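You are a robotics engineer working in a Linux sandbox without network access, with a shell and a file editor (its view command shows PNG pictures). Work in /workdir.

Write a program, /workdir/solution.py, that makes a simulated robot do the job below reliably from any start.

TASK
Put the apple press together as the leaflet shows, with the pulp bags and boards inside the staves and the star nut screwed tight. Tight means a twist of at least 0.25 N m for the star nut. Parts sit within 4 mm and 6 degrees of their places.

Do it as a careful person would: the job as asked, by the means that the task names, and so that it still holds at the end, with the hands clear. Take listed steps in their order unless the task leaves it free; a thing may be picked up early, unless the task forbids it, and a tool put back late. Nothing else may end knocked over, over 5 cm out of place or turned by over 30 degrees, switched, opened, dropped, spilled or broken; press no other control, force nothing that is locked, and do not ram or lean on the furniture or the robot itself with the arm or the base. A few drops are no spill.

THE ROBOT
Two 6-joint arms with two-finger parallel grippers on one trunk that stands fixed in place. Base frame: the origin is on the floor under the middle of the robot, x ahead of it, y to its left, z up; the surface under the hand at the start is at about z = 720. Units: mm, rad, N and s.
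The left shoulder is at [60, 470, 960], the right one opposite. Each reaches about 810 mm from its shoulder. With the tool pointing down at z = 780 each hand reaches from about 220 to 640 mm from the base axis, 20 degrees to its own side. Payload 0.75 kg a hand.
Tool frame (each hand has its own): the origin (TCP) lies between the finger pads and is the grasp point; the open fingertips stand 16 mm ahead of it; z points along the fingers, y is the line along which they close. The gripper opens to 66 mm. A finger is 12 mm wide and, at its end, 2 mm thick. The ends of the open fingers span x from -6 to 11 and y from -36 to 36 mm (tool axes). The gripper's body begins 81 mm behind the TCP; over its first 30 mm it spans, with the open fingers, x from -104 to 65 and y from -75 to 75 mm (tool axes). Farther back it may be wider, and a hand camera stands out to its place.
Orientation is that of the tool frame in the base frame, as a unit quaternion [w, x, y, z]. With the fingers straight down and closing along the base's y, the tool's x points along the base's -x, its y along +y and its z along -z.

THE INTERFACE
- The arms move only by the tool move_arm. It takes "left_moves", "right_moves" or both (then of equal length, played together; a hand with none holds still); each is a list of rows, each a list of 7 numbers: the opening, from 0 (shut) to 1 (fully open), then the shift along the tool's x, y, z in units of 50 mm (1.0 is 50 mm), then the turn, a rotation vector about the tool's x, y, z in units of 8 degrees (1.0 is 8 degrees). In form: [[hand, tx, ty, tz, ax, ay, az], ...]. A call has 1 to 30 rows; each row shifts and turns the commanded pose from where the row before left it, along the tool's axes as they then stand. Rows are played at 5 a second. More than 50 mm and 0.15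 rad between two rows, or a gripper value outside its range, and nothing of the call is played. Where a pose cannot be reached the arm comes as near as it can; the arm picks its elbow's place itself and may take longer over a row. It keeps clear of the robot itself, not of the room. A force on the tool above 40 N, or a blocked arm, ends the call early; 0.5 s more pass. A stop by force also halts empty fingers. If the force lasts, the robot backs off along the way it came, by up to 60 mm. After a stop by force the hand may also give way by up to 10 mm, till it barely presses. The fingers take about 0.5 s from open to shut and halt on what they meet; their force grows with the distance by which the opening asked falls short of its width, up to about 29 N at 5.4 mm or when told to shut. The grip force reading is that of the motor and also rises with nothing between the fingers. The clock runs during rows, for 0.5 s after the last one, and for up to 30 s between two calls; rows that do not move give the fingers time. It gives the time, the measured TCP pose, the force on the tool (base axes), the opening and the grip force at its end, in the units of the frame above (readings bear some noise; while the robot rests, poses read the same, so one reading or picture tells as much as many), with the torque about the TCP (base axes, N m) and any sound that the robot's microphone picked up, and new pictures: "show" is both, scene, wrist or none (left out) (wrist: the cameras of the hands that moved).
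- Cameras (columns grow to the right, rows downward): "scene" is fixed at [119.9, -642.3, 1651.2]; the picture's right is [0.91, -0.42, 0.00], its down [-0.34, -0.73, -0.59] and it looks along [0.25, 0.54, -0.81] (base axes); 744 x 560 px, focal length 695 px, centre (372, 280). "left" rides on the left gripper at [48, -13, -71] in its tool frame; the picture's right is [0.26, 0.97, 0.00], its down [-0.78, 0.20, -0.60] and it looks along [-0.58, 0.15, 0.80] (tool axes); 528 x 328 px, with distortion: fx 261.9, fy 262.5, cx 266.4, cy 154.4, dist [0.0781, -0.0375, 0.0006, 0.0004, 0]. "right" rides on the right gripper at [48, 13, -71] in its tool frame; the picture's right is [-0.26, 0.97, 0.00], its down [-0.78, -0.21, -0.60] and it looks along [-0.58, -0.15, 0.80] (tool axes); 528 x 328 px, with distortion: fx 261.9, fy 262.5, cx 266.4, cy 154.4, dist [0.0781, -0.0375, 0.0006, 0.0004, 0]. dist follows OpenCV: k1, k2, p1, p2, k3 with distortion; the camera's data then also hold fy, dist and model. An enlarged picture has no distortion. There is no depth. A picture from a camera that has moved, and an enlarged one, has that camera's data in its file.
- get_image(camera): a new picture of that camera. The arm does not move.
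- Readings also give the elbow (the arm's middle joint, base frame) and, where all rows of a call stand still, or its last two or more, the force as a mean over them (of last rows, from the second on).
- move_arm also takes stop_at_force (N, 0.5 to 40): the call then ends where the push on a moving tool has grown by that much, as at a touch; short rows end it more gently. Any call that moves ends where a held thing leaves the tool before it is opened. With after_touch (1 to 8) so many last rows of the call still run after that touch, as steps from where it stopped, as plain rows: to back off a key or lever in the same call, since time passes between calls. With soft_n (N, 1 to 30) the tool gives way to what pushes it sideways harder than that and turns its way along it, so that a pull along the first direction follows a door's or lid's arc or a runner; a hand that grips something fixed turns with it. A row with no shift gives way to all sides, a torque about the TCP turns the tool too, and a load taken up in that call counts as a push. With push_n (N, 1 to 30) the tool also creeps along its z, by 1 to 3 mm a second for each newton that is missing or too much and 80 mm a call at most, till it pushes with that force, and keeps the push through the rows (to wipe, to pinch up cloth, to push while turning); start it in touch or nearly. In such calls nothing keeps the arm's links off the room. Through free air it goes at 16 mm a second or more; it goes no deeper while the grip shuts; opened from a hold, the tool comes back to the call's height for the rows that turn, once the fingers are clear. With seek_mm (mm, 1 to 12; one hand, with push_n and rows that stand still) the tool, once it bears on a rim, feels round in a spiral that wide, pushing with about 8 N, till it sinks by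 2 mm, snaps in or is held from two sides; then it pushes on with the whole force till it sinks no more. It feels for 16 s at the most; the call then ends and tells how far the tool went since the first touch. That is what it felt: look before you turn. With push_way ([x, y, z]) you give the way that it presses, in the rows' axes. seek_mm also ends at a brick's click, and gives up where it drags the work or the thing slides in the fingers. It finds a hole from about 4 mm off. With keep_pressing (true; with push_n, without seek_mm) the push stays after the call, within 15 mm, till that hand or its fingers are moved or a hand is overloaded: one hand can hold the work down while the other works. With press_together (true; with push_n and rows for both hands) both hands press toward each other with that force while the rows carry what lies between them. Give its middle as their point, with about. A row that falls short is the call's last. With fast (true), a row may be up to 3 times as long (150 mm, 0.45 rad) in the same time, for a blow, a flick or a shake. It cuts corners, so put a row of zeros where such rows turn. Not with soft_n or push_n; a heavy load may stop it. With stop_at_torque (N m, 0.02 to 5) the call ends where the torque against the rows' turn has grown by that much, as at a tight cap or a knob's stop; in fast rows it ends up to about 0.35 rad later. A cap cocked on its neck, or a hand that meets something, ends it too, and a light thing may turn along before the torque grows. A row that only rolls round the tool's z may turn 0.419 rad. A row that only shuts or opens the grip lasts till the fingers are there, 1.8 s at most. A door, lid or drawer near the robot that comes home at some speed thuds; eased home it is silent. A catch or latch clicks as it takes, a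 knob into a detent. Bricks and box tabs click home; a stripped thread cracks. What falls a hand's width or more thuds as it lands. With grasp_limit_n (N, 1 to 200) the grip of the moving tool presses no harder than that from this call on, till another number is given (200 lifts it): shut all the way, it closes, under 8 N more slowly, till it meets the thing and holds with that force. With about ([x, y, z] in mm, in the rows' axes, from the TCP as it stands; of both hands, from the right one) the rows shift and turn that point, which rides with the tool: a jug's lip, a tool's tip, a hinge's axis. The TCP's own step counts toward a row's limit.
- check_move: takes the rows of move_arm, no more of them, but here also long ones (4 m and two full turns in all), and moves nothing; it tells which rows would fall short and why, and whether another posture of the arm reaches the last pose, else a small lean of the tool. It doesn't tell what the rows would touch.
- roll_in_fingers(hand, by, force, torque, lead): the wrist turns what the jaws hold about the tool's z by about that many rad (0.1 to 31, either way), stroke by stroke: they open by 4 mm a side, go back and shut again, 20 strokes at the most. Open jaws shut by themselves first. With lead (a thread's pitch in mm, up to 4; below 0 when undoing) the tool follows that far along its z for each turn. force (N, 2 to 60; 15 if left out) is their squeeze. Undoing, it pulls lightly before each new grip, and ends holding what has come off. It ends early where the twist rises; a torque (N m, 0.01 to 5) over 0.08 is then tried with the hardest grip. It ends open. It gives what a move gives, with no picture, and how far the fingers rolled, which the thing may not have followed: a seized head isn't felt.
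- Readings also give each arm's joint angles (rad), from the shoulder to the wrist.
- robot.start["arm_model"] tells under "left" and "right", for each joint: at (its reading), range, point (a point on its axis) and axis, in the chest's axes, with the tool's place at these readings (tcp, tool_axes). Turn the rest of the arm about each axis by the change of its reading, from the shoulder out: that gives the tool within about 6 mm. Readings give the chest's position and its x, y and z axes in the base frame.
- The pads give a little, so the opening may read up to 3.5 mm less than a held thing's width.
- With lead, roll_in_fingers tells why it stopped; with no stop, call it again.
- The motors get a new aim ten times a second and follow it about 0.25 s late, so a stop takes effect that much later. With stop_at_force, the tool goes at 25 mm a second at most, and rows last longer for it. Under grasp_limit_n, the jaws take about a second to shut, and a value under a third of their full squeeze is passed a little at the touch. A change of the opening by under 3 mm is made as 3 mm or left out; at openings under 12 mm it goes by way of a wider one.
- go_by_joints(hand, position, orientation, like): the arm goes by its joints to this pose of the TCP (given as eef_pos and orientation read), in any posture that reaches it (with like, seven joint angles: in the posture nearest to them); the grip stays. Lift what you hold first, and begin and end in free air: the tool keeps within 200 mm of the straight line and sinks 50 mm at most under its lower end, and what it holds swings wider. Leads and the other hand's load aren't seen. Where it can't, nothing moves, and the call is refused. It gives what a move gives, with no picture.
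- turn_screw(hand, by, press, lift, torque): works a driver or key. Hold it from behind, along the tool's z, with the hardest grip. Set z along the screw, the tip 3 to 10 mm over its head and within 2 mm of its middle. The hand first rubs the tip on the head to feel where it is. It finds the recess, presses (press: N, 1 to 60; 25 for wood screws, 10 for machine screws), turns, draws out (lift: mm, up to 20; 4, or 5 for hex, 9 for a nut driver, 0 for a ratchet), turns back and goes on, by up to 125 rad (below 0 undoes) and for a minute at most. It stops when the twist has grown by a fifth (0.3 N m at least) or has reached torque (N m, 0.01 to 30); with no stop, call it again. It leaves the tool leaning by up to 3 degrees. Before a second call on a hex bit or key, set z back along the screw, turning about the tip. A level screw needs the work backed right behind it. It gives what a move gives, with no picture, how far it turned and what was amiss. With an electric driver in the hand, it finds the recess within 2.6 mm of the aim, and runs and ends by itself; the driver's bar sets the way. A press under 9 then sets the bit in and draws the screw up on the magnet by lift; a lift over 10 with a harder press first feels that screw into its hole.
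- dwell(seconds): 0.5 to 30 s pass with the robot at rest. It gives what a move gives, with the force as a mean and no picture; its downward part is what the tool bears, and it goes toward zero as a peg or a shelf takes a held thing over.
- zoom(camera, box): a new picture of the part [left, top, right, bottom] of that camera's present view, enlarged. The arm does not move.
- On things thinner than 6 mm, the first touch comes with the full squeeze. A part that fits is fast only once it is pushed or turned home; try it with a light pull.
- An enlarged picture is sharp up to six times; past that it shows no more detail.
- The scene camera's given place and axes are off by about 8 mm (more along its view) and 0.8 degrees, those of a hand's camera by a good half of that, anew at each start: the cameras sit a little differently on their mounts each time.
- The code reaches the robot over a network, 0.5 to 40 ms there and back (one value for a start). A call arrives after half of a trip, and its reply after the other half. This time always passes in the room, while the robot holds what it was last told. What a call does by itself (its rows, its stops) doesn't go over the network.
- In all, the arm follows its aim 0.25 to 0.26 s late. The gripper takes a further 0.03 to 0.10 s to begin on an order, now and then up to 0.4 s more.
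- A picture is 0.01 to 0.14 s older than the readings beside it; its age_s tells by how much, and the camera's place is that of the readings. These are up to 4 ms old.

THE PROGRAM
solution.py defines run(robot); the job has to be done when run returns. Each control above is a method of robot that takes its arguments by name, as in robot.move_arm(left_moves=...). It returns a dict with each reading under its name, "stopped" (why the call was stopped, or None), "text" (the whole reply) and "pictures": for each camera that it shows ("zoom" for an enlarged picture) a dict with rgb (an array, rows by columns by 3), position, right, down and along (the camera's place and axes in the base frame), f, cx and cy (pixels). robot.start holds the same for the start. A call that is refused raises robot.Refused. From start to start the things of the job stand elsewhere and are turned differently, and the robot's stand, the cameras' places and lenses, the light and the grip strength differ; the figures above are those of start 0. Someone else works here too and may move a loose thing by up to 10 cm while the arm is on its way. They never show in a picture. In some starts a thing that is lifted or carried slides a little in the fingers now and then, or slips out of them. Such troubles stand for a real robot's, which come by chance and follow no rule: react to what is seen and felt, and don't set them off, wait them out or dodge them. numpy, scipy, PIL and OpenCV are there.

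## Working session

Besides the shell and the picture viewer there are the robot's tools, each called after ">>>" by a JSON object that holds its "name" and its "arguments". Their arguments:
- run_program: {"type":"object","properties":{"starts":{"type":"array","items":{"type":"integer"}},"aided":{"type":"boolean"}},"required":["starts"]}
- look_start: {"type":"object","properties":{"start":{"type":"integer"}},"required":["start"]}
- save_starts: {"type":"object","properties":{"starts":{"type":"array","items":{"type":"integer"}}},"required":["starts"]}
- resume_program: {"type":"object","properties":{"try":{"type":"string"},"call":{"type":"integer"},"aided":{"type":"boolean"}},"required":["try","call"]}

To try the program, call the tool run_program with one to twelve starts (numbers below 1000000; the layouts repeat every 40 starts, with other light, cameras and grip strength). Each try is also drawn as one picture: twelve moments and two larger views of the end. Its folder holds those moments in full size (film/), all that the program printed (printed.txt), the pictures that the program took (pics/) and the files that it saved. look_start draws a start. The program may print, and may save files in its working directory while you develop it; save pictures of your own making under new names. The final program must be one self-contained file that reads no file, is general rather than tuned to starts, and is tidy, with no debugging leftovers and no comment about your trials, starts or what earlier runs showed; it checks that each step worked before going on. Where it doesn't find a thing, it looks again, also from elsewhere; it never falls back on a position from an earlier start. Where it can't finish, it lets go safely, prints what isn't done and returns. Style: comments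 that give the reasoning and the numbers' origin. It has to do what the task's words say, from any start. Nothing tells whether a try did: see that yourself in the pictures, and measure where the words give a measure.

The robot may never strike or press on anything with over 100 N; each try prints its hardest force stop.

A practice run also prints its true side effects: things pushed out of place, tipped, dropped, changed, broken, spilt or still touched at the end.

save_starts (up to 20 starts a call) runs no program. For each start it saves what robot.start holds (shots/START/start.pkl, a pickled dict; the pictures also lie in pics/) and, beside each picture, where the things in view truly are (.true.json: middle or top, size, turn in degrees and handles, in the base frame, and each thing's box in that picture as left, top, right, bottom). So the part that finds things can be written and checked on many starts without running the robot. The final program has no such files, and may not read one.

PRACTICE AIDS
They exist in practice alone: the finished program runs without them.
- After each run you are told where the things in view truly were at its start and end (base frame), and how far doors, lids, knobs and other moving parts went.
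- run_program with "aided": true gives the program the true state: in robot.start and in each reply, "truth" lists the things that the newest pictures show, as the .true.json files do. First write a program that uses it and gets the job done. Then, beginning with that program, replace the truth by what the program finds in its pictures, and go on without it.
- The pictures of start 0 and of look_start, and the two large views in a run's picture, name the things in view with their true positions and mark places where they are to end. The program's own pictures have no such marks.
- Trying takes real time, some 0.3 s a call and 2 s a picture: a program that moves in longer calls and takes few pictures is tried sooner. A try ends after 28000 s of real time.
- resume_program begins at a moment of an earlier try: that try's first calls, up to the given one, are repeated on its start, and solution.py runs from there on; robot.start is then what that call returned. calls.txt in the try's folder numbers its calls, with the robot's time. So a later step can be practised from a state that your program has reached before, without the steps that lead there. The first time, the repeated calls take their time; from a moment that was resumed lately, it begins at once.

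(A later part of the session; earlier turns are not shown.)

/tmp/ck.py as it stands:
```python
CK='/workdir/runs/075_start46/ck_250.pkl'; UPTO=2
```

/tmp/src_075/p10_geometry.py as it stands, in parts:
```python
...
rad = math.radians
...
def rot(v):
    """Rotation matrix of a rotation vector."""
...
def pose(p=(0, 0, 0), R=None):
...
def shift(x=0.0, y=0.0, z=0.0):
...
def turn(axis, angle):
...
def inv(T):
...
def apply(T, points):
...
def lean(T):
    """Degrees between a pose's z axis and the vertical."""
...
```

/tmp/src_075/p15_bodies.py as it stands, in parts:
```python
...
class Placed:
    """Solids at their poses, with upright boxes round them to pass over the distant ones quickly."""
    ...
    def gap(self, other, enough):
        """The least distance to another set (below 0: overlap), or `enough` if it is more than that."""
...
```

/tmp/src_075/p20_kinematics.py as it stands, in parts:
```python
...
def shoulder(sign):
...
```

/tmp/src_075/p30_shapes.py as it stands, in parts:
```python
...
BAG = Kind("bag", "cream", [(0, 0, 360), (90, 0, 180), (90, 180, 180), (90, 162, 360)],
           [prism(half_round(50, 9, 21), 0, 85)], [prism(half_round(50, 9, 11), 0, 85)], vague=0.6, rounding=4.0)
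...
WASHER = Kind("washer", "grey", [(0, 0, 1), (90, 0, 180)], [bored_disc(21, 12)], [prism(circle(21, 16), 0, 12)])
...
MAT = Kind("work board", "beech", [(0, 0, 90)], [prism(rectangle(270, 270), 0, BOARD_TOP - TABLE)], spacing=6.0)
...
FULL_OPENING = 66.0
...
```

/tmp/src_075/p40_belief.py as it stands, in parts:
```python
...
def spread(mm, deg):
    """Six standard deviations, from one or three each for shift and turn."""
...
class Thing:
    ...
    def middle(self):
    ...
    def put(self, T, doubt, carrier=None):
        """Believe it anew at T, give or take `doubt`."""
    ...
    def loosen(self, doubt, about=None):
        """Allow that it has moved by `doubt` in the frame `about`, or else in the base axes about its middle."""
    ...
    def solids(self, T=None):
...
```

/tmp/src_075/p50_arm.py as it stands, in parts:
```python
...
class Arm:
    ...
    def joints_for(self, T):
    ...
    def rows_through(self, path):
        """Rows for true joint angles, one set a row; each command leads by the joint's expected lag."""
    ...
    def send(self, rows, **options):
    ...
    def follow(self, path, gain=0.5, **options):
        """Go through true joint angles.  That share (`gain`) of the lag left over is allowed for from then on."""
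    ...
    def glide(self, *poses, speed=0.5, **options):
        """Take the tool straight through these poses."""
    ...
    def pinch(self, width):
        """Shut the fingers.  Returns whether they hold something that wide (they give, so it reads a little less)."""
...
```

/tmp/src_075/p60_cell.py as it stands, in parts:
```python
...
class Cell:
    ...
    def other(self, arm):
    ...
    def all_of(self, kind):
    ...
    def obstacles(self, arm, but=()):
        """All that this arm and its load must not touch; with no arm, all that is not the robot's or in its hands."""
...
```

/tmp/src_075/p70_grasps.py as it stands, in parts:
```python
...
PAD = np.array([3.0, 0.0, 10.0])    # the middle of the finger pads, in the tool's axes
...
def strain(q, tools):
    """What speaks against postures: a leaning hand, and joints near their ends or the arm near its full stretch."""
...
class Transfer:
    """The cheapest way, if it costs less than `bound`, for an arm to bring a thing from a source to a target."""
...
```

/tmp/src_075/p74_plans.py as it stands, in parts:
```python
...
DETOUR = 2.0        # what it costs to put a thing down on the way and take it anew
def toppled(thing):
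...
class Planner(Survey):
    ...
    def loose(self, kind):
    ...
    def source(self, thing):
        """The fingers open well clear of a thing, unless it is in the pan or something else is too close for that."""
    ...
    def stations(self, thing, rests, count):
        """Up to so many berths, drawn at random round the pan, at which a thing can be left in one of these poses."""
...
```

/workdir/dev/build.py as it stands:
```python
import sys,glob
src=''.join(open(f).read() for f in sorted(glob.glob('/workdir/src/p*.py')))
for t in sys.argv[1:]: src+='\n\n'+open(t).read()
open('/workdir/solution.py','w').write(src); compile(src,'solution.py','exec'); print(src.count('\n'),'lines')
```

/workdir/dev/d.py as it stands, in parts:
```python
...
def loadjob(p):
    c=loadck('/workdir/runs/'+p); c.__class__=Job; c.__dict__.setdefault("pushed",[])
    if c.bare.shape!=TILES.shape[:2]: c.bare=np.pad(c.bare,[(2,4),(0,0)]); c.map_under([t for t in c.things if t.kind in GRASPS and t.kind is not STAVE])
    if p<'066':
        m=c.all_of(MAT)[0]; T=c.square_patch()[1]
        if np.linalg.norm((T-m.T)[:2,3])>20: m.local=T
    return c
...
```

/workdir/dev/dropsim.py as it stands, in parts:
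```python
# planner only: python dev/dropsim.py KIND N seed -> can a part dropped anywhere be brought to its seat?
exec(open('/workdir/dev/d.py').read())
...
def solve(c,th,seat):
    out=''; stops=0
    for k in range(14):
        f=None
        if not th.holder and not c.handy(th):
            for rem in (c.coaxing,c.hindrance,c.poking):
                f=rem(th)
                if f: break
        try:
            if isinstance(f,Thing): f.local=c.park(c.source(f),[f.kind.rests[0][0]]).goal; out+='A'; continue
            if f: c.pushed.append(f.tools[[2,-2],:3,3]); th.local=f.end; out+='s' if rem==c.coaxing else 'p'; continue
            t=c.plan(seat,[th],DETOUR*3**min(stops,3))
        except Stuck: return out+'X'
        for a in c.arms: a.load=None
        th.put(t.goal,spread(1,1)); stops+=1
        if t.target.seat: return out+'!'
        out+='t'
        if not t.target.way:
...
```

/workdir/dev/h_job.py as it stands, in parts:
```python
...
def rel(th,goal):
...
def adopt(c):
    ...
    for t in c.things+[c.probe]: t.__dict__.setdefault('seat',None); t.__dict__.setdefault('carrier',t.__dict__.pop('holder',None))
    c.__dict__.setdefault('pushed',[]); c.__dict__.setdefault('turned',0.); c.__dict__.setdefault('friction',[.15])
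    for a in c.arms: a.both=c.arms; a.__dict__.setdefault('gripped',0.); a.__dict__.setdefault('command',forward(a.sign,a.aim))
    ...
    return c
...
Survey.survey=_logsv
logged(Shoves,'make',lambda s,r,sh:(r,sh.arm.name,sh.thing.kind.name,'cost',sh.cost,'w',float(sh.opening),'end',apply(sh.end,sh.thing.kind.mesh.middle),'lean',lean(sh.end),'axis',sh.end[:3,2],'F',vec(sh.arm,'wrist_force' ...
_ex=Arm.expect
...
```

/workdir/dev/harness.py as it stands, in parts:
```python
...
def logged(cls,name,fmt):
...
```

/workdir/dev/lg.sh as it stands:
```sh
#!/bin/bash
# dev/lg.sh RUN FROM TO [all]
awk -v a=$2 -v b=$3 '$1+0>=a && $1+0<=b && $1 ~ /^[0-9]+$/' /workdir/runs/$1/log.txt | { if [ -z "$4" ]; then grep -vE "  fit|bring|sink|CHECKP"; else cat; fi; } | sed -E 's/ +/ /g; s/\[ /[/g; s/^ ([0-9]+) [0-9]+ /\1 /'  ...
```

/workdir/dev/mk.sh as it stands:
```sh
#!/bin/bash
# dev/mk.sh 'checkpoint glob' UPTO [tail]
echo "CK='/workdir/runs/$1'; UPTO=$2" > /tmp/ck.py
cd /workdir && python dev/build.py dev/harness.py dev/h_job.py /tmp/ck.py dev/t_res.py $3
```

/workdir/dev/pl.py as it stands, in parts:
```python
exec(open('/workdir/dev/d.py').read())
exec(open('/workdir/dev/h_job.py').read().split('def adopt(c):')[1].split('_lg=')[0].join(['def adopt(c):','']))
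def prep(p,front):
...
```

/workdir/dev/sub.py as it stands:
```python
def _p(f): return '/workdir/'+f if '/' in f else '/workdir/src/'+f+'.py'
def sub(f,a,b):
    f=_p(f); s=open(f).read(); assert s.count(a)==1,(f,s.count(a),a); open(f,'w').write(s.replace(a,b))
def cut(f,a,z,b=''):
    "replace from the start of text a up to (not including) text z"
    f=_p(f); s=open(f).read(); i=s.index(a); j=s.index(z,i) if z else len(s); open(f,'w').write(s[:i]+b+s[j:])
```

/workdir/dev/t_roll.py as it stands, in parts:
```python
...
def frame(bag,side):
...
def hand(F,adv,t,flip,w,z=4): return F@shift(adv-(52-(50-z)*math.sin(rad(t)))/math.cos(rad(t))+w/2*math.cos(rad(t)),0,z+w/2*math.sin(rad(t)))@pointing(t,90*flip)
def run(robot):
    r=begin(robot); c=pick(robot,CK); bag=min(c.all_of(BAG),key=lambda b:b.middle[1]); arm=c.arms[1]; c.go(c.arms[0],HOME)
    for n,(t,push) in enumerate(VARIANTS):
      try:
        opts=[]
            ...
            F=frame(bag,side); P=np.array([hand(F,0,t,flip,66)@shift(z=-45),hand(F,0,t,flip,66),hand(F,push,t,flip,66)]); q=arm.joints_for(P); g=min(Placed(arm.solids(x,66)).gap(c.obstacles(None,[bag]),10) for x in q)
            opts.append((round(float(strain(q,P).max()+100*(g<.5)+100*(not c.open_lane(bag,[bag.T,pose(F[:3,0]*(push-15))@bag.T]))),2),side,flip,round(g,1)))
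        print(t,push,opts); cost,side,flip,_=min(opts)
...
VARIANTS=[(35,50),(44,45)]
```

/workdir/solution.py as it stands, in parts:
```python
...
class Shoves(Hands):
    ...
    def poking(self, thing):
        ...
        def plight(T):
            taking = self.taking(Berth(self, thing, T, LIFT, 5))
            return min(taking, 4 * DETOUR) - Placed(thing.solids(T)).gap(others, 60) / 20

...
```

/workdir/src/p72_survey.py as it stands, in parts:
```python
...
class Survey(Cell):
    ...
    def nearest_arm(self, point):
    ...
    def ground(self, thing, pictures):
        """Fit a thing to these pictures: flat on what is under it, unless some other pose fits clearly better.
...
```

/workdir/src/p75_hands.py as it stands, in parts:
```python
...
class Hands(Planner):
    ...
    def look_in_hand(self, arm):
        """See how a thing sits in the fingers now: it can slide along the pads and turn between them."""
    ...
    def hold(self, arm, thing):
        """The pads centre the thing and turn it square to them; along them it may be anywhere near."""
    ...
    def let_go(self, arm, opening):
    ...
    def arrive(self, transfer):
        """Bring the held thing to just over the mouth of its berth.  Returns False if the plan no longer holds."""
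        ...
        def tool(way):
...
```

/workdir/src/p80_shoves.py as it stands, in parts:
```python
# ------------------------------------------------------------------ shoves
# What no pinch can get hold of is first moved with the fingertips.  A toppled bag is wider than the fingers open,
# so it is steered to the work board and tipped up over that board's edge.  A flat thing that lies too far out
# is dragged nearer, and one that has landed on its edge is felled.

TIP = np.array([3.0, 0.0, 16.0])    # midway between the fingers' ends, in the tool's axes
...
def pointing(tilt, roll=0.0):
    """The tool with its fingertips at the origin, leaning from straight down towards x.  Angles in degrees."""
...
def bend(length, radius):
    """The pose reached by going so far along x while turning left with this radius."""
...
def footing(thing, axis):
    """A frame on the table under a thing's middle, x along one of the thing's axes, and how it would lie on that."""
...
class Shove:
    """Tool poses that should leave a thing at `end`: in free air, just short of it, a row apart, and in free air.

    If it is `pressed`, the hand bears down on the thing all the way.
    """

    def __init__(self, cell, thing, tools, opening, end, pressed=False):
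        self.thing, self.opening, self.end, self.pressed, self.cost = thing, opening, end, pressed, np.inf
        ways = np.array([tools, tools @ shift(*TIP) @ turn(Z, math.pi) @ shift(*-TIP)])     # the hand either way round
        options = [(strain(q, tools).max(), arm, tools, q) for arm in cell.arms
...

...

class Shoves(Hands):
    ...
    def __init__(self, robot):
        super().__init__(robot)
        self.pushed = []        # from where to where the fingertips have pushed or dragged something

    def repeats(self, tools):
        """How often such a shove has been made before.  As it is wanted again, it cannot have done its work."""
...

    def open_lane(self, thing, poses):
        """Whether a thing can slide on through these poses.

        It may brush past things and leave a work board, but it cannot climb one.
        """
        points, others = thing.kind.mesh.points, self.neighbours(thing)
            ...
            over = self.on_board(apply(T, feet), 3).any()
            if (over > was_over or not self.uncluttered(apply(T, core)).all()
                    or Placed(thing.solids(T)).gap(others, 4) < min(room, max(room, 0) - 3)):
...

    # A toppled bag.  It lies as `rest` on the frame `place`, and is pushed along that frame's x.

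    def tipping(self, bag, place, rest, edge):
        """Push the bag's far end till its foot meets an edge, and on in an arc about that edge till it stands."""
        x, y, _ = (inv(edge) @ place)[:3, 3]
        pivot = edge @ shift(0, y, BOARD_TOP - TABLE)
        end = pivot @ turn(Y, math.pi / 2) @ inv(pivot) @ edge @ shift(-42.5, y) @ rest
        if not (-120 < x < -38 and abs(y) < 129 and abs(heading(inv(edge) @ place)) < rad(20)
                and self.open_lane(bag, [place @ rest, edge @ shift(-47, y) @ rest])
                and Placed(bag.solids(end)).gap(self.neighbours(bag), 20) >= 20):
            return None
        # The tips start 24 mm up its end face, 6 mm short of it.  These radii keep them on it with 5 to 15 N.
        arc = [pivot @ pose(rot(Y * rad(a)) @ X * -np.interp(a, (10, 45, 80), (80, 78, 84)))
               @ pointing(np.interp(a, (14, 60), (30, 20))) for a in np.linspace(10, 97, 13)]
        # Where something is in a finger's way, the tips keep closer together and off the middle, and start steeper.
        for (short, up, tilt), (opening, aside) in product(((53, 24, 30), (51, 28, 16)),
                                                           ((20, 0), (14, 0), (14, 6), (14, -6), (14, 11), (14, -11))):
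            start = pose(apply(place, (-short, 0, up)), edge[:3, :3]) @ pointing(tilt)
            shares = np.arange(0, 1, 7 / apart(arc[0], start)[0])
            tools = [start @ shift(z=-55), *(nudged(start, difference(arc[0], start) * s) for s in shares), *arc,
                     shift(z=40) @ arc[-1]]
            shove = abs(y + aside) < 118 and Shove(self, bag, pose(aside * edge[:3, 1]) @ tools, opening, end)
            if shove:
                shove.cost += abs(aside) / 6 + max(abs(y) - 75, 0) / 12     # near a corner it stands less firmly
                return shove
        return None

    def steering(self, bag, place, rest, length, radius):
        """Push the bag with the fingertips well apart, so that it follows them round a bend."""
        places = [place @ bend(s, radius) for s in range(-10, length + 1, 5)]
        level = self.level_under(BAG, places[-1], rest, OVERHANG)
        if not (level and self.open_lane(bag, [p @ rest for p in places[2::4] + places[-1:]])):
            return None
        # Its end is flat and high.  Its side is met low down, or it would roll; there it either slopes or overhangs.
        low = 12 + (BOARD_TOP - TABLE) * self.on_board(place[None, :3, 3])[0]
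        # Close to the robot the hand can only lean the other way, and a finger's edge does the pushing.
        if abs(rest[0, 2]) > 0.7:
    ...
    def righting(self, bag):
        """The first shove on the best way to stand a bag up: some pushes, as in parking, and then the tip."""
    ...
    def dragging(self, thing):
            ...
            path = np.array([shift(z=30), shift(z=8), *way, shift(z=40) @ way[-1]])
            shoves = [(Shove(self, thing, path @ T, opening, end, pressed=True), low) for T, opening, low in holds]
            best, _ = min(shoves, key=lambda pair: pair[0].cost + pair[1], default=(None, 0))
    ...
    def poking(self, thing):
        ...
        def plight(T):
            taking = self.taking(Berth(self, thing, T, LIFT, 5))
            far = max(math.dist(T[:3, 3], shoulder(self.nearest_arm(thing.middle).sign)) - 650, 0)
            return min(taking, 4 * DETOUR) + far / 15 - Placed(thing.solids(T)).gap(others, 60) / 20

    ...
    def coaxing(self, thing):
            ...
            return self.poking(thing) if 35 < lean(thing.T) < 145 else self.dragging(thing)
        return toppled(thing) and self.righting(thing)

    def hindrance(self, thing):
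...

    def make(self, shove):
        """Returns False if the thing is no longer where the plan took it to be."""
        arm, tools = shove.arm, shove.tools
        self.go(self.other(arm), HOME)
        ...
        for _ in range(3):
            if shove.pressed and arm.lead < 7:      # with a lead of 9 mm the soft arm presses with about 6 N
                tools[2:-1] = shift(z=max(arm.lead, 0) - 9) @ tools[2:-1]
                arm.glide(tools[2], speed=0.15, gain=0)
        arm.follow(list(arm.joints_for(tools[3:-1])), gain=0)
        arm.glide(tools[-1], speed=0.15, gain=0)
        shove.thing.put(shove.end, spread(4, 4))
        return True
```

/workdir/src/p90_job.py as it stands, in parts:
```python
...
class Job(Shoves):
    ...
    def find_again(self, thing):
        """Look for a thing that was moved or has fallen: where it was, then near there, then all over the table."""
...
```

```bash
cd /workdir && cat > /tmp/t33.py <<'E'
exec(open('/workdir/dev/d.py').read())
c=loadjob('073_start33/ck_970.pkl'); b,=c.loose(WASHER)
arm=c.nearest_arm(b.middle); print(arm.name,math.dist(b.middle,shoulder(arm.sign)))
for arm in c.arms:
  away=b.middle-shoulder(arm.sign)
  for tilt in range(24,81,8):
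    T=pose(b.middle+Z*4)@turn(Z,math.atan2(away[1],away[0]))@pointing(tilt)
    r=[]
    for F in (np.eye(4),shift(*TIP)@turn(Z,math.pi)@shift(*-TIP)):
        q=arm.joints_for(T@F); s=arm.solids(q,58); r.append((round(float(strain(q,T@F)),1),round(Placed(s[:2]).gap(c.obstacles(None,[b]),20),1),round(Placed(s[2:]).gap(c.obstacles(None,[b]),20),1)))
    print(arm.name,tilt,r)
E
python /tmp/t33.py; grep -v "^[0-9]* " runs/073_start33/printed.txt | tail -5; dev/lg.sh 073_start33 960 1200 | cut -c1-150 | head -30
```

```text
right 737.6183776918427
left 24 [(inf, np.float64(4.9), np.float64(5.3)), (inf, np.float64(2.9), np.float64(-29.5))]
left 32 [(inf, np.float64(0.6), np.float64(-6.7)), (inf, np.float64(1.2), np.float64(-28.4))]
left 40 [(inf, np.float64(6.5), np.float64(-15.3)), (inf, np.float64(6.4), np.float64(-28.9))]
left 48 [(inf, np.float64(5.6), np.float64(-21.2)), (inf, np.float64(4.0), np.float64(-42.5))]
left 56 [(inf, np.float64(2.7), np.float64(-41.1)), (inf, np.float64(1.0), np.float64(-39.7))]
left 64 [(inf, np.float64(-0.3), np.float64(-56.6)), (inf, np.float64(-2.2), np.float64(-52.8))]
left 72 [(inf, np.float64(-3.5), np.float64(-61.8)), (inf, np.float64(-9.1), np.float64(-71.8))]
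left 80 [(inf, np.float64(-12.2), np.float64(-71.3)), (inf, np.float64(-18.1), np.float64(-90.5))]
right 24 [(inf, np.float64(8.3), 20), (inf, np.float64(8.1), 20)]
right 32 [(inf, np.float64(7.3), 20), (inf, np.float64(7.3), 20)]
right 40 [(1.0, np.float64(6.7), 20), (inf, np.float64(6.7), np.float64(6.1))]
right 48 [(inf, np.float64(6.2), np.float64(15.5)), (inf, np.float64(5.2), np.float64(-16.5))]
right 56 [(inf, np.float64(3.8), np.float64(0.7)), (inf, np.float64(1.7), np.float64(-38.8))]
right 64 [(inf, np.float64(0.2), np.float64(-14.2)), (inf, np.float64(-1.9), np.float64(-51.5))]
right 72 [(inf, np.float64(-3.4), np.float64(-28.7)), (inf, np.float64(-9.1), np.float64(-71.8))]
right 80 [(inf, np.float64(-12.2), np.float64(-33.9)), (inf, np.float64(-18.1), np.float64(-90.5))]
Trying another way: no way was found to move a nut
Trying another way: no way was found to move a nut
Trying another way: no way was found to move a nut
['hoop 685-784 ok', 'block 784-910 ok', 'washer 910-970 FAIL a washer would not go into its place', 'nut 970-1062 FAIL a nut would not go into its place']
calls 1064 real 2666 cpu 627 undone: put in 1 x washer, put in 1 x nut, screw the nut tight
963 cover 6
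963 candidates washer 0.48 (607,-33) l1 | 0.47 (608,-35) l1 | 0.47 (607,-34) l1 | 0.00 (448,206) l1
963 candidates washer 0.11 (464,214) l89 | 0.09 (475,204) l86 | 0.08 (483,197) l86 | 0.08 (598,-29) l91
963 blobs washer [array([597., -23., 738.]), array([497., -23., 878.]), array([507., -3., 908.])]
970 identify 1.25 washer
970 examine True washer at [606.78 -33.07 728.85] -> [607.79 -35. 725.94] up [-0. 0. 1.]
970 FOUND washer [607.79 -35. 725.94] lean 0.12
970 Traceback (most recent call last):
970 RESULT washer 910-970 FAIL a washer would not go into its place
970 order nut0
970 plan nut0 right [344.49 -208.82 742.81] -> nut0 [419.5 127.04 899.2 ] cost 1.60 tilt 48 w 49.00 way [0.02 -0.01 30. ]
978 take True width 49.20 of 49.00
979 TESTDROP nut [505.09 -161.35 940.75] 12 of 23
980 SOUND ['heard: thud']
982 LOST nut [508.28 -100.67 941. ] held
982 let go of nothing, width 0.00
994 cover 5
994 candidates nut 
994 candidates nut 
994 candidates nut 
994 candidates nut 
994 blobs nut [array([578., -91., 908.]), array([568., -191., 838.]), array([568., -201., 738.])]
996 examine False nut at [578.28 -90.67 908. ] -> [578.28 -90.67 908. ] up [0. 0. 1.]
1002 0 identify -0.90 nut
1002 0 examine False nut at [568.28 -190.67 838. ] -> [577.77 -192.97 838.8 ] up [-0.03 -0.08 1. ]
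1008 0 identify 0.13 nut
1008 0 examine False nut at [568.28 -200.67 738. ] -> [569.45 -199.06 739.75] up [-0.04 -0.03 1. ]
1042 0 cover 17
1042 0 candidates nut 0.13 (762,-280) l2 | 0.01 (496,204) l1 | 0.01 (464,212) l1 | 0.01 (490,212) l1
1042 0 candidates nut 0.25 (768,-276) l54 | 0.07 (757,328) l54 | 0.06 (277,492) l52 | 0.04 (779,332) l53
```

```bash
cd /workdir && python - <<'E'
exec(open('/workdir/dev/sub.py').read())
sub('p80_shoves','''            far = max(math.dist(T[:3, 3], shoulder(self.nearest_arm(thing.middle).sign)) - 650, 0)
            return min(taking, 4 * DETOUR) + far / 15 - Placed''','''            return min(taking, 4 * DETOUR) - Placed''')
sub('dev/t_roll.py','''    for n,(t,push) in enumerate(VARIANTS):
''','''    place,rest=footing(bag,2); mat=c.all_of(MAT)[0]
    S=[s for k in range(4) for p in ((70,1e5),(70,130),(70,-130)) if (s:=c.steering(bag,place@turn(Z,k*math.pi/2),turn(Z,-k*math.pi/2)@rest,*p))]
    s=min(S,key=lambda s:math.dist(apply(s.end,BAG.mesh.middle)[:2],(430,-465))); c.make(s); c.find_again(bag); print('steered to',bag.middle,bag.T[:3,2])
    for n,(t,push) in enumerate(VARIANTS):
''')
sub('dev/t_roll.py','100*(not c.open_lane(bag,[bag.T,pose(F[:3,0]*(push-15))@bag.T]))','10*(not c.open_lane(bag,[bag.T,pose(F[:3,0]*(push-15))@bag.T]))')
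E
cat > /tmp/t30.py <<'E'
exec(open('/workdir/dev/d.py').read())
src=open('/workdir/dev/t_roll.py').read(); exec(src)
c=loadjob('073_start30/ck_107.pkl'); bag=min(c.all_of(BAG),key=lambda b:b.middle[1]); arm=c.arms[1]
place,rest=footing(bag,2)
S=[s for k in range(4) for p in ((70,1e5),(70,130),(70,-130)) if (s:=c.steering(bag,place@turn(Z,k*math.pi/2),turn(Z,-k*math.pi/2)@rest,*p))]
for s in S: print(apply(s.end,BAG.mesh.middle),s.end[:3,2],s.cost)
s=min(S,key=lambda s:math.dist(apply(s.end,BAG.mesh.middle)[:2],(430,-465))); bag.put(s.end,spread(1,1))
for t,push in VARIANTS:
        opts=[]
        for side,flip in product((1,-1),(1,-1)):
            F=frame(bag,side); P=np.array([hand(F,0,t,flip,66)@shift(z=-45),hand(F,0,t,flip,66),hand(F,push,t,flip,66)]); q=arm.joints_for(P); g=min(Placed(arm.solids(x,66)).gap(c.obstacles(None,[bag]),10) for x in q)
            opts.append((round(float(strain(q,P).max()+100*(g<.5)+10*(not c.open_lane(bag,[bag.T,pose(F[:3,0]*(push-15))@bag.T]))),2),side,flip,round(g,1)))
        print(t,push,opts)
E
python /tmp/t30.py
```

```text
[ 466.64 -447.96  740.66] [ 0.67 -0.74  0.  ] 0.13707783890401867
[ 478.06 -433.19  740.66] [ 0.96 -0.3   0.  ] 0.7110730000620927
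35 50 [(0.25, 1, 1, np.float64(3.1)), (0.27, 1, -1, np.float64(3.1)), (10.19, -1, 1, np.float64(3.1)), (10.19, -1, -1, np.float64(3.1))]
44 45 [(0.29, 1, 1, np.float64(3.0)), (0.29, 1, -1, np.float64(3.0)), (10.39, -1, 1, np.float64(3.0)), (10.44, -1, -1, np.float64(3.0))]
```

```bash
cd /workdir && dev/mk.sh '073_start30/ck_107.pkl' 1 dev/t_roll.py
```

```text
3476 lines
```

>>> {"name": "resume_program", "arguments": {"try": "073_start30", "call": 107}}

```text
start 30: the program ran to its end; ended at 326 s after 82 calls; force stops 0; side effects: none; picture: runs/080_start30/film.png
truly, at the start (base frame, mm): apple press pan middle [448.0, 77.0, 810.0], turned -89.0 degrees; oak stave middle [372.0, 440.0, 789.0], turned -90.0 degrees; oak stave middle [372.0, 396.0, 789.0], turned -90.0 degrees; oak stave middle [372.0, 352.0, 789.0], turned -90.0 degrees; oak stave middle [372.0, 308.0, 789.0], turned -90.0 degrees; oak stave middle [372.0, 264.0, 789.0], turned -90.0 degrees; oak stave middle [372.0, 220.0, 789.0], turned -90.0 degrees; oak stave middle [434.0, 440.0, 789.0], turned -90.0 degrees; oak stave middle [434.0, 396.0, 789.0], turned -90.0 degrees; oak stave middle [434.0, 352.0, 789.0], turned -90.0 degrees; oak stave middle [434.0, 308.0, 789.0], turned -90.0 degrees; oak stave middle [434.0, 264.0, 789.0], turned -90.0 degrees; oak stave middle [434.0, 220.0, 789.0], turned -90.0 degrees; basket hoop middle [600.0, 404.0, 751.0], turned -115.0 degrees; pulp bag middle [345.0, -28.0, 762.0], turned -177.0 degrees; half-round pressing board middle [570.0, -125.0, 737.0], turned -84.0 degrees
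truly, at the end (base frame, mm): apple press pan middle [448.0, 77.0, 810.0], turned -89.0 degrees; oak stave middle [372.0, 440.0, 789.0], turned -90.0 degrees; oak stave middle [372.0, 396.0, 789.0], turned -90.0 degrees; oak stave middle [372.0, 352.0, 789.0], turned -90.0 degrees; oak stave middle [372.0, 308.0, 789.0], turned -90.0 degrees; oak stave middle [372.0, 264.0, 789.0], turned -90.0 degrees; oak stave middle [372.0, 220.0, 789.0], turned -90.0 degrees; oak stave middle [434.0, 440.0, 789.0], turned -90.0 degrees; oak stave middle [434.0, 396.0, 789.0], turned -90.0 degrees; oak stave middle [434.0, 352.0, 789.0], turned -90.0 degrees; oak stave middle [434.0, 308.0, 789.0], turned -90.0 degrees; oak stave middle [434.0, 264.0, 789.0], turned -90.0 degrees; oak stave middle [434.0, 220.0, 789.0], turned -90.0 degrees; basket hoop middle [600.0, 404.0, 751.0], turned -115.0 degrees; pulp bag middle [345.0, -28.0, 762.0], turned -177.0 degrees; half-round pressing board middle [570.0, -125.0, 737.0], turned -84.0 degrees
steered to [ 463.03 -444.45  740.33] [ 0.68 -0.74  0.  ]
35 50 [(0.25, 1, 1, np.float64(3.1)), (0.27, 1, -1, np.float64(3.1)), (10.19, -1, 1, np.float64(3.1)), (10.19, -1, -1, np.float64(3.1))]
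   r0a like 0.75 roll -1 axis at [ 0.7 -0.8 49.8] tips in bag [array([-20.7,   8.2,  41.3]), array([33.8, 45.5, 41.9])] w 66.1
   r0b like 0.68 roll 17 axis at [21.4 -0.5 49.5] tips in bag [array([-25.3,  -1.7,  40.7]), array([15.1, 50.5, 41.2])] w 66.1
   r0c like 0.64 roll 18 axis at [44.6 -0.5 49.7] tips in bag [array([-26.5,  -1.2,  41. ]), array([13.3, 51.5, 41.7])] w 66.1
   r0d like 0.54 roll 23 axis at [51.6 -0.5 49.8] tips in bag [array([-13.4,   8.5,  40.6]), array([11.8, 50.3, 41. ])] w 48.8
   r0e like 0.52 roll 23 axis at [50.6 -0.1 49.2] tips in bag [array([-13.1,   8.8,  40.5]), array([11.8, 50.2, 40.9])] w 48.4
   lifted, width 41.9
   now [ 478.9  -424.71  740.37] [-0.   -1.    0.01]
44 45 [(0.29, 1, 1, np.float64(3.0)), (0.29, 1, -1, np.float64(3.0)), (1.05, -1, 1, np.float64(3.0)), (1.21, -1, -1, np.float64(3.0))]
   r1a like 0.50 roll -0 axis at [-1.  -1.1 49.1] tips in bag [array([30. , 44.4, 40. ]), array([-17.8,  -0.9,  40.3])] w 65.9
   r1b like 0.38 roll 38 axis at [28.7  2.9 36.3] tips in bag [array([ 8.7, 45.9, 46.1]), array([ -1.3, -19.4,  49.5])] w 66.1
   r1c like 0.39 roll 18 axis at [41.9  0.2 51. ] tips in bag [array([10.2, 51.2, 43.7]), array([-20.7,  -7.2,  43.6])] w 66.1
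   r1d like 0.55 roll 22 axis at [44.9  2.2 48.8] tips in bag [array([ 9.2, 50.2, 41.7]), array([-9.3,  8.2, 41.7])] w 45.9
   r1e like 0.58 roll 22 axis at [45.8  3.6 49.1] tips in bag [array([ 9.6, 49.9, 43.5]), array([-8.5,  8.5, 43.4])] w 45.2
   lifted, width 41.8
   now [ 499.41 -403.66  740.4 ] [ 0.01 -1.    0.  ]
```

```bash
cd /workdir && python - <<'E'
from PIL import Image
M=Image.new('RGB',(1600,280*6))
for n in (0,1):
    for k,s in enumerate('abcdef'): M.paste(Image.open(f'/workdir/runs/080_start30/r{n}{s}.jpg'),(800*n,280*k))
M.resize((1280,1344)).save('/tmp/v.png')
E
```

```text
(no output)
```

View /tmp/v.png

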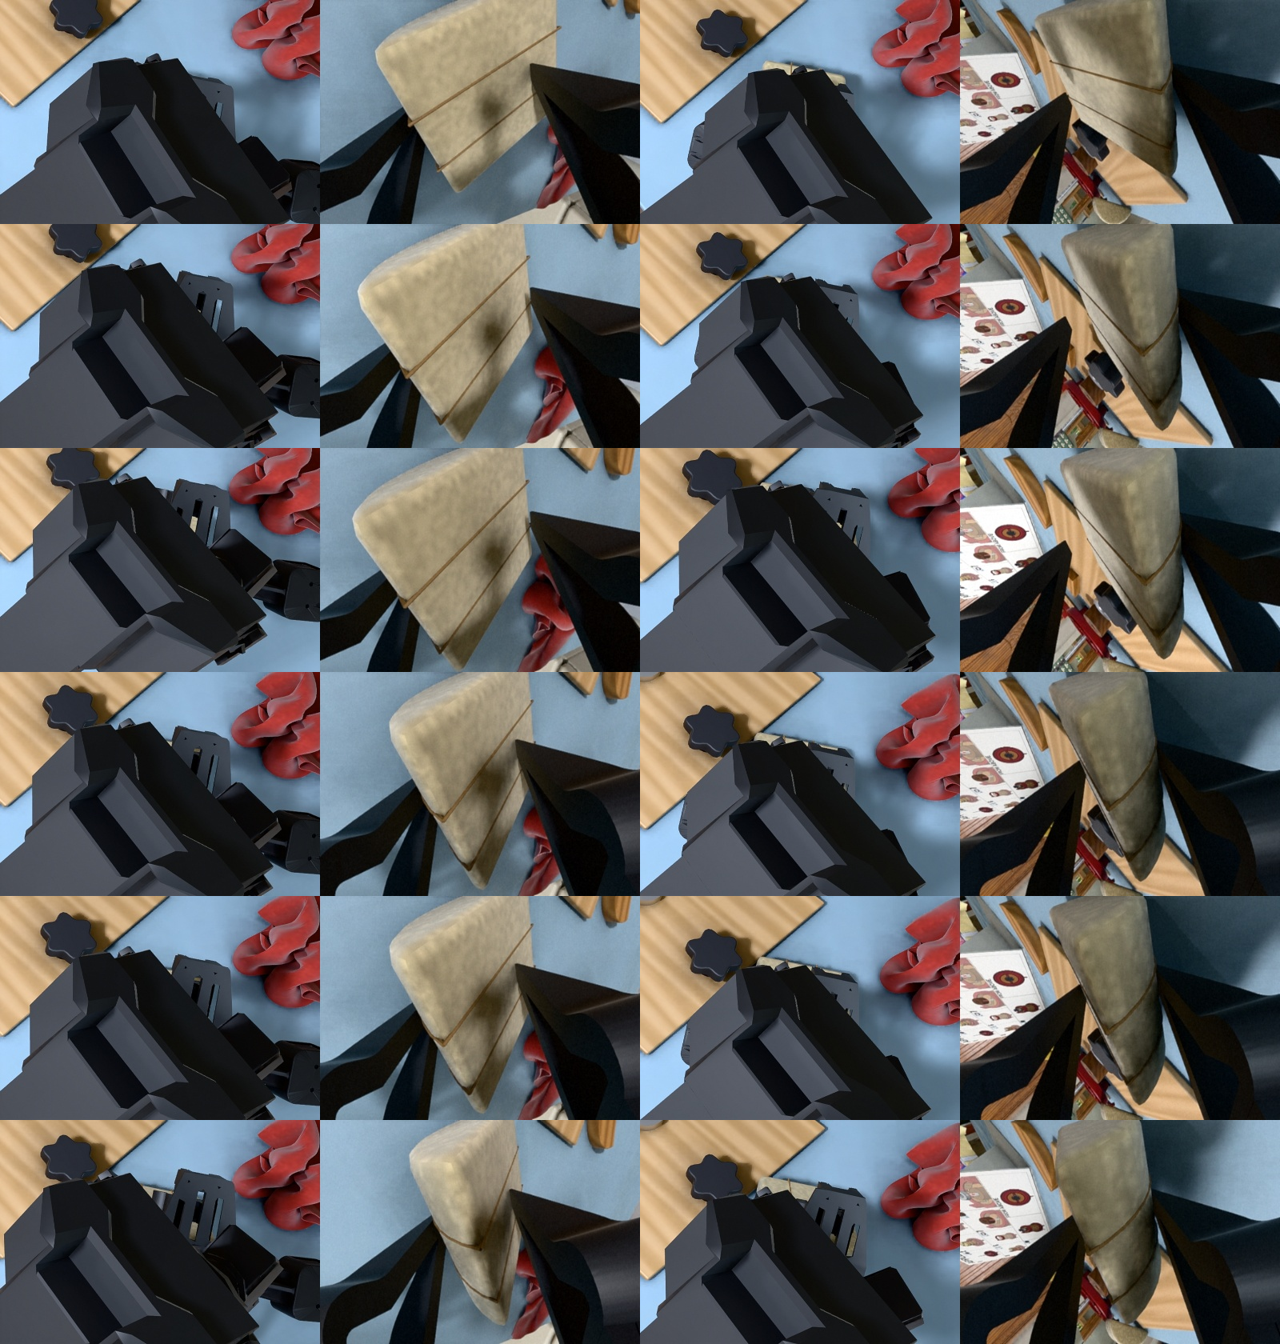

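```bash
cd /workdir && cat > /tmp/tstand.py <<'E'
exec(open('/workdir/dev/d.py').read())
for ck in ('073_start30/ck_107.pkl','075_start47/ck_109.pkl'):
  c=loadjob(ck); bag=min(c.all_of(BAG),key=lambda b:b.middle[1])
  for arm in c.arms:
    for zb in (55,66):
      row=[]
      for slant in (0,10,20,30,40):
        r=[]
        for flip in (1,-1):
            ahead=rot(Y*rad(90-slant))@-Z; y=Y*flip; R=np.c_[np.cross(y,ahead),y,ahead]; G=pose(np.array([0,29.5,zb])-R@PAD,R)
            for a in c.arms: a.load=None
            bag.put(arm.tool@inv(G),spread(1,1),arm); arm.load=bag; arm.width=41.5
            t=Transfer(c.arms,[(c.source(bag),s) for s in c.stations(bag,[BAG.rests[0][0]],80)])
            r.append(('cam up' if R[2,0]>0 else 'cam dn',round(float(t.cost),1)))
        row.append((slant,r))
      print(ck[:11],arm.name,zb,row)
E
python /tmp/tstand.py
```

```text
073_start30 left 55 [(0, [('cam up', inf), ('cam dn', inf)]), (10, [('cam up', inf), ('cam dn', inf)]), (20, [('cam up', inf), ('cam dn', 2.3)]), (30, [('cam up', inf), ('cam dn', 0.9)]), (40, [('cam up', 0.4), ('cam dn', 0.6)])]
073_start30 left 66 [(0, [('cam up', inf), ('cam dn', inf)]), (10, [('cam up', inf), ('cam dn', inf)]), (20, [('cam up', inf), ('cam dn', 1.0)]), (30, [('cam up', 1.1), ('cam dn', 0.6)]), (40, [('cam up', 0.4), ('cam dn', 0.4)])]
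073_start30 right 55 [(0, [('cam up', inf), ('cam dn', inf)]), (10, [('cam up', inf), ('cam dn', 1.1)]), (20, [('cam up', inf), ('cam dn', 0.8)]), (30, [('cam up', 0.6), ('cam dn', 0.5)]), (40, [('cam up', 0.4), ('cam dn', 0.4)])]
073_start30 right 66 [(0, [('cam up', inf), ('cam dn', inf)]), (10, [('cam up', inf), ('cam dn', 1.2)]), (20, [('cam up', inf), ('cam dn', 0.7)]), (30, [('cam up', 0.5), ('cam dn', 0.5)]), (40, [('cam up', 0.4), ('cam dn', 0.4)])]
075_start47 left 55 [(0, [('cam up', inf), ('cam dn', inf)]), (10, [('cam up', inf), ('cam dn', 1.3)]), (20, [('cam up', inf), ('cam dn', 3.9)]), (30, [('cam up', inf), ('cam dn', 0.6)]), (40, [('cam up', 0.7), ('cam dn', 0.6)])]
075_start47 left 66 [(0, [('cam up', inf), ('cam dn', inf)]), (10, [('cam up', inf), ('cam dn', inf)]), (20, [('cam up', inf), ('cam dn', 1.3)]), (30, [('cam up', 0.9), ('cam dn', 0.9)]), (40, [('cam up', 0.4), ('cam dn', 0.4)])]
075_start47 right 55 [(0, [('cam up', inf), ('cam dn', inf)]), (10, [('cam up', inf), ('cam dn', 1.5)]), (20, [('cam up', inf), ('cam dn', 1.0)]), (30, [('cam up', 0.8), ('cam dn', 0.6)]), (40, [('cam up', 0.4), ('cam dn', 0.4)])]
075_start47 right 66 [(0, [('cam up', inf), ('cam dn', inf)]), (10, [('cam up', inf), ('cam dn', 1.5)]), (20, [('cam up', inf), ('cam dn', 0.8)]), (30, [('cam up', 0.5), ('cam dn', 0.8)]), (40, [('cam up', 0.4), ('cam dn', 0.4)])]
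```

```bash
cd /workdir && python - <<'E'
exec(open('/workdir/dev/sub.py').read())
f='p80_shoves'
sub(f,'''# What no pinch can get hold of is first moved with the fingertips.  A toppled bag is wider than the fingers open,
# so it is steered to the work board and tipped up over that board's edge.  A flat thing that lies too far out
# is dragged nearer, and one that has landed on its edge is felled.
''','''# What no pinch can get hold of is first moved with the fingertips.  A toppled bag is wider than the fingers open.
# On its round side it can be rolled into them; or else it is steered to the work board and tipped up over that
# board's edge.  A flat thing that lies too far out is dragged nearer, and one that has landed on its edge is felled.
''')
sub(f,'''    If it is `pressed`, the hand bears down on the thing all the way.
    """

    def __init__(self, cell, thing, tools, opening, end, pressed=False):
        self.thing, self.opening, self.end, self.pressed, self.cost = thing, opening, end, pressed, np.inf
''','''    In a "drag" the hand bears down on the thing all the way, and in a "scoop" it takes it up at the end.
    """

    def __init__(self, cell, thing, tools, opening, end, manner="push"):
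        self.thing, self.opening, self.end, self.manner, self.cost = thing, opening, end, manner, np.inf
''')
sub(f,'opening, end, pressed=True), low)','opening, end, "drag"), low)')
sub(f,'if shove.pressed and arm.lead < 7:      #','if shove.manner == "drag" and arm.lead < 7:     #')
sub(f,'''        self.pushed = []        # from where to where the fingertips have pushed or dragged something
''','''        self.pushed = []        # from where to where the fingertips have pushed or dragged something
        self.fumbles = 0        # how often a bag has got away from a scoop
''')
sub(f,'''    def open_lane(self, thing, poses):
        """Whether a thing can slide on through these poses.

        It may brush past things and leave a work board, but it cannot climb one.
        """''','''    def open_lane(self, thing, poses, rolling=False):
        """Whether a thing can go on through these poses.

        It may brush past things and leave a work board, but it cannot climb one unless it is rolling.
        """''')
sub(f,'if (over > was_over or not','if (over > (was_over or rolling) or not')
sub(f,'''    # A toppled bag.  It lies as `rest` on the frame `place`, and is pushed along that frame's x.
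''','''    # A toppled bag.

    def scooping(self, bag):
        """Take a bag that lies on its round side from across, with one finger under that side.

        Pushed by this finger, it rolls by about 22 degrees before it slides.  The pads then hold it if they are
        within 33 degrees of square to its flat face, and as it is lifted it swings square to them.  The hand
        slants towards one of its ends, so that it need not lie level to stand the bag on the other.
        """
        scoops = []
        for side in (1, -1):
            hub = pose(apply(bag.T, (0, 0, 42.5))) @ turn(Z, math.atan2(bag.T[1, 2], bag.T[0, 2]) + side * math.pi / 2)
            lying = inv(hub) @ bag.T
            before = math.degrees(math.atan2(-lying[0, 1], -lying[2, 1]))       # how far it has rolled already
            rolled = max(before, 22)
            push = 5 + rolled - before
            if not (-12 < before < 100 and self.open_lane(
                    bag, [bag.T, hub @ shift(push - 3) @ turn(Y, rad(rolled - before)) @ lying], rolling=True)):
                continue
            way = [hub @ shift(x) for x in np.linspace(-2, push, 8)]
            for tilt, slant, height in product((48, 42, 36, 28, 18, 8), (34, -34, 42, -42, 26, -26), (6, 10, 15)):
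                askew = 90 - tilt - rolled
                # The lower fingertip goes so far past the round side's widest point, and stays so high over the ground.
                depth = min((50 - height - 52 * math.sin(rad(tilt))) / math.cos(rad(tilt)), 20)
                if -15 < askew < 33 and depth > 5:
                    hand = pointing(tilt, 90) @ shift(*TIP) @ shift(-14 * np.sign(slant), FULL_OPENING / 2 - 52, depth)
                    hand = hand @ turn(Y, rad(slant)) @ shift(*-TIP)
                    tools = [way[0] @ hand @ shift(z=-50), *(way @ hand), shift(z=35) @ way[-1] @ hand]
                    end = shift(z=35) @ way[-1] @ turn(Y, rad(90 - tilt - before)) @ shift(9 - depth) @ lying
                    scoop = Shove(self, bag, np.array(tools), FULL_OPENING, end, "scoop")
                    scoop.cost += max(askew - 26, 0) / 12 + max(12 - depth, 0) / 5 + abs(abs(slant) - 36) / 12
                    scoops.append(scoop)
        return min(scoops, key=lambda scoop: scoop.cost, default=None)

    # It lies as `rest` on the frame `place`, and is pushed along that frame's x.
''')
sub(f,'''        return toppled(thing) and self.righting(thing)
''','''        first, second = (self.scooping, self.righting) if self.fumbles % 8 < 3 else (self.righting, self.scooping)
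        return toppled(thing) and (first(thing) or second(thing))
''')
sub(f,'''    def make(self, shove):
        """Returns False if the thing is no longer where the plan took it to be."""
''','''    def scoop_up(self, scoop):
        """Shut the fingers, the lower one staying where it is, and lift.  Returns whether the bag is seen in them."""
        arm, T, rows = scoop.arm, scoop.tools[-2], []
        for opening in (60, 54, 48, 44):
            arm.opening = opening
            rows += arm.rows_through([arm.joints_for(T @ shift(y=np.sign(T[2, 1]) * (opening - FULL_OPENING) / 2))])
        arm.send(rows)
        arm.pinch(opening)
        arm.glide(scoop.tools[-1] @ inv(T) @ arm.tool, speed=0.2, gain=0)
        if not 34 < arm.width < 50:     # the bag is 41 mm thick
            self.fumbles += 1
            self.let_go(arm, FULL_OPENING)
            return False
        scoop.thing.put(scoop.end, spread(4, 4))
        self.hold(arm, scoop.thing)
        scoop.thing.loosen(spread((3, 1, 3), 4), arm.tool @ shift(*PAD))
        return self.look_in_hand(arm)

    def make(self, shove):
        """Returns whether the thing has to be found again.  Nothing is done if it is no longer where it was."""
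''')
sub(f,'''        arm.follow(list(arm.joints_for(tools[3:-1])), gain=0)
''','''        arm.follow(list(arm.joints_for(tools[3:-1])), gain=0)
        if shove.manner == "scoop":
            return not self.scoop_up(shove)
''')
sub(f,'self.fumbles % 8 < 3','self.fumbles < 3')
sub('dev/dropsim.py',"            if f: c.pushed","""            if f and f.manner=='scoop':
                a=f.arm; T=f.tools[-1]@shift(y=-12*np.sign(f.tools[-1][2,1])); q=a.joints_for(T); a.arrive(q-a.bend(q)); a.arrive(q-a.bend(a.reading)); a.width=41.5; a.load=th; th.put(f.end,spread(1,1),a); out+='S'; continue
            if f: c.pushed""")
sub('dev/d.py','c.__dict__.setdefault("pushed",[])','c.__dict__.setdefault("pushed",[]); c.__dict__.setdefault("fumbles",0)')
sub('dev/h_job.py',"c.__dict__.setdefault('pushed',[]);","c.__dict__.setdefault('pushed',[]); c.__dict__.setdefault('fumbles',0);")
sub('dev/h_job.py',"(r,sh.arm.name,sh.thing.kind.name,","(r,sh.manner,sh.arm.name,sh.thing.kind.name,")
open('dev/h_job.py','a').write('''
logged(Shoves,'scoop_up',lambda s,r,sh:(r,'width',float(sh.arm.width),'tilt %.0f'%(180-lean(sh.tools[1])),*(('tips in bag',apply(inv(sh.thing.local),TIP),'tool z',inv(sh.thing.local)[:3,2],'tool y',inv(sh.thing.local)[:3,1],'vs plan',*rel(sh.thing,sh.end)) if sh.thing.holder else ())))
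''')
E
cat > /tmp/t30.py <<'E'
exec(open('/workdir/dev/d.py').read())
for ck in ('073_start30/ck_107.pkl','075_start47/ck_109.pkl')+tuple(sys.argv[1:]):
  c=loadjob(ck)
  for bag in filter(toppled,c.things):
    t=time.time(); s=c.scooping(bag); print(ck,bag.middle,bag.T[:3,1],'%.1fs'%(time.time()-t),s and (s.arm.name,round(s.cost,2),round(180-lean(s.tools[1]))))
    if s:
        T=s.tools[-1]@shift(y=-12*np.sign(s.tools[-1][2,1])); G=inv(s.end)@T; print('   tips',apply(G,TIP),'z',G[:3,2],'y',G[:3,1],'cam',s.tools[1][:3,0])
E
python /tmp/t30.py; ls runs/075_start47/*.pkl runs/073_start12/*.pkl runs/077*/*.pkl
```

```text
073_start30/ck_107.pkl [ 419.8  -395.94  740.5 ] [ 0. -0. -1.] 0.1s ('right', np.float64(0.58), 52)
   tips [-15.77  31.06  56.39] z [-0.83 -0.   -0.56] y [ 0. -1.  0.] cam [-0.83  0.37  0.42]
073_start30/ck_107.pkl [345.34 -26.97 761.51] [-0.44 -0.03  0.9 ] 0.0s None
075_start47/ck_109.pkl [ 364.55 -430.16  740.34] [-0.    0.01  1.  ] 0.0s None
runs/073_start12/ck_1040.pkl
runs/073_start12/ck_126.pkl
runs/073_start12/ck_160.pkl
runs/073_start12/ck_213.pkl
runs/073_start12/ck_230.pkl
runs/073_start12/ck_249.pkl
runs/073_start12/ck_268.pkl
runs/073_start12/ck_285.pkl
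runs/073_start12/ck_303.pkl
runs/073_start12/ck_337.pkl
runs/073_start12/ck_370.pkl
runs/073_start12/ck_404.pkl
runs/073_start12/ck_439.pkl
runs/073_start12/ck_475.pkl
runs/073_start12/ck_510.pkl
runs/073_start12/ck_540.pkl
runs/073_start12/ck_574.pkl
runs/073_start12/ck_608.pkl
runs/073_start12/ck_641.pkl
runs/073_start12/ck_659.pkl
runs/073_start12/ck_691.pkl
runs/073_start12/ck_720.pkl
runs/073_start12/ck_805.pkl
runs/073_start12/ck_889.pkl
runs/073_start12/ck_91.pkl
runs/073_start12/ck_938.pkl
runs/073_start12/ck_989.pkl
runs/075_start47/ck_109.pklls: cannot access 'runs/077*/*.pkl': No such file or directory
```

```bash
cd /workdir && sed -i 's/shift(9 - depth) @ lying/shift(depth - 9) @ lying/' src/p80_shoves.py && python /tmp/t30.py 2>&1 | head -2; dev/mk.sh '073_start30/ck_107.pkl' 1; (OMP_NUM_THREADS=1 python dev/dropsim.py BAG 30 1 1 2 > /tmp/ds1.txt 2>&1 &)
```

```text
073_start30/ck_107.pkl [ 419.8  -395.94  740.5 ] [ 0. -0. -1.] 0.1s ('right', np.float64(0.58), 52)
   tips [-9.   31.04 56.39] z [-0.83 -0.   -0.56] y [ 0. -1.  0.] cam [-0.83  0.37  0.42]
3495 lines
```

>>> {"name": "resume_program", "arguments": {"try": "073_start30", "call": 107}}

```text
start 30: the program ran to its end; ended at 693 s after 261 calls; force stops 0; side effects: none; picture: runs/081_start30/film.png
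truly, at the start (base frame, mm): apple press pan middle [448.0, 77.0, 810.0], turned -89.0 degrees; oak stave middle [372.0, 440.0, 789.0], turned -90.0 degrees; oak stave middle [372.0, 396.0, 789.0], turned -90.0 degrees; oak stave middle [372.0, 352.0, 789.0], turned -90.0 degrees; oak stave middle [372.0, 308.0, 789.0], turned -90.0 degrees; oak stave middle [372.0, 264.0, 789.0], turned -90.0 degrees; oak stave middle [372.0, 220.0, 789.0], turned -90.0 degrees; oak stave middle [434.0, 440.0, 789.0], turned -90.0 degrees; oak stave middle [434.0, 396.0, 789.0], turned -90.0 degrees; oak stave middle [434.0, 352.0, 789.0], turned -90.0 degrees; oak stave middle [434.0, 308.0, 789.0], turned -90.0 degrees; oak stave middle [434.0, 264.0, 789.0], turned -90.0 degrees; oak stave middle [434.0, 220.0, 789.0], turned -90.0 degrees; basket hoop middle [600.0, 404.0, 751.0], turned -115.0 degrees; pulp bag middle [345.0, -28.0, 762.0], turned -177.0 degrees; half-round pressing board middle [570.0, -125.0, 737.0], turned -84.0 degrees
truly, at the end (base frame, mm): apple press pan middle [448.0, 77.0, 810.0], turned -89.0 degrees; oak stave middle [372.0, 440.0, 789.0], turned -90.0 degrees; oak stave middle [372.0, 396.0, 789.0], turned -90.0 degrees; oak stave middle [372.0, 352.0, 789.0], turned -90.0 degrees; oak stave middle [372.0, 308.0, 789.0], turned -90.0 degrees; oak stave middle [372.0, 264.0, 789.0], turned -90.0 degrees; oak stave middle [372.0, 220.0, 789.0], turned -90.0 degrees; oak stave middle [434.0, 440.0, 789.0], turned -90.0 degrees; oak stave middle [434.0, 396.0, 789.0], turned -90.0 degrees; oak stave middle [434.0, 352.0, 789.0], turned -90.0 degrees; oak stave middle [434.0, 308.0, 789.0], turned -90.0 degrees; oak stave middle [434.0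, 264.0, 789.0], turned -90.0 degrees; oak stave middle [434.0, 220.0, 789.0], turned -90.0 degrees; basket hoop middle [600.0, 404.0, 751.0], turned -115.0 degrees; pulp bag middle [335.0, -40.0, 741.0], turned -173.0 degrees; half-round pressing board middle [568.0, -129.0, 737.0], turned -82.0 degrees
Trying another way: no way was found to move a bag
Trying another way: no way was found to move a bag
Trying another way: no way was found to move a bag
Trying another way: no way was found to move a bag
Trying another way: no way was found to move a bag
Trying another way: no way was found to move a bag
Trying another way: no way was found to move a bag
Trying another way: no way was found to move a bag
Trying another way: no way was found to move a bag
Trying another way: no way was found to move a bag
Trying another way: no way was found to move a bag
Trying another way: no way was found to move a bag
Trying another way: no way was found to move a bag
Trying another way: no way was found to move a bag
Trying another way: no way was found to move a bag
Trying another way: no way was found to move a bag
Trying another way: no way was found to move a bag
Trying another way: no way was found to move a bag
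Trying another way: no way was found to move a bag
FAILED <run_path>.Stuck: a bag would not go into its place
calls 368 real 810 cpu 269 seated 1
```

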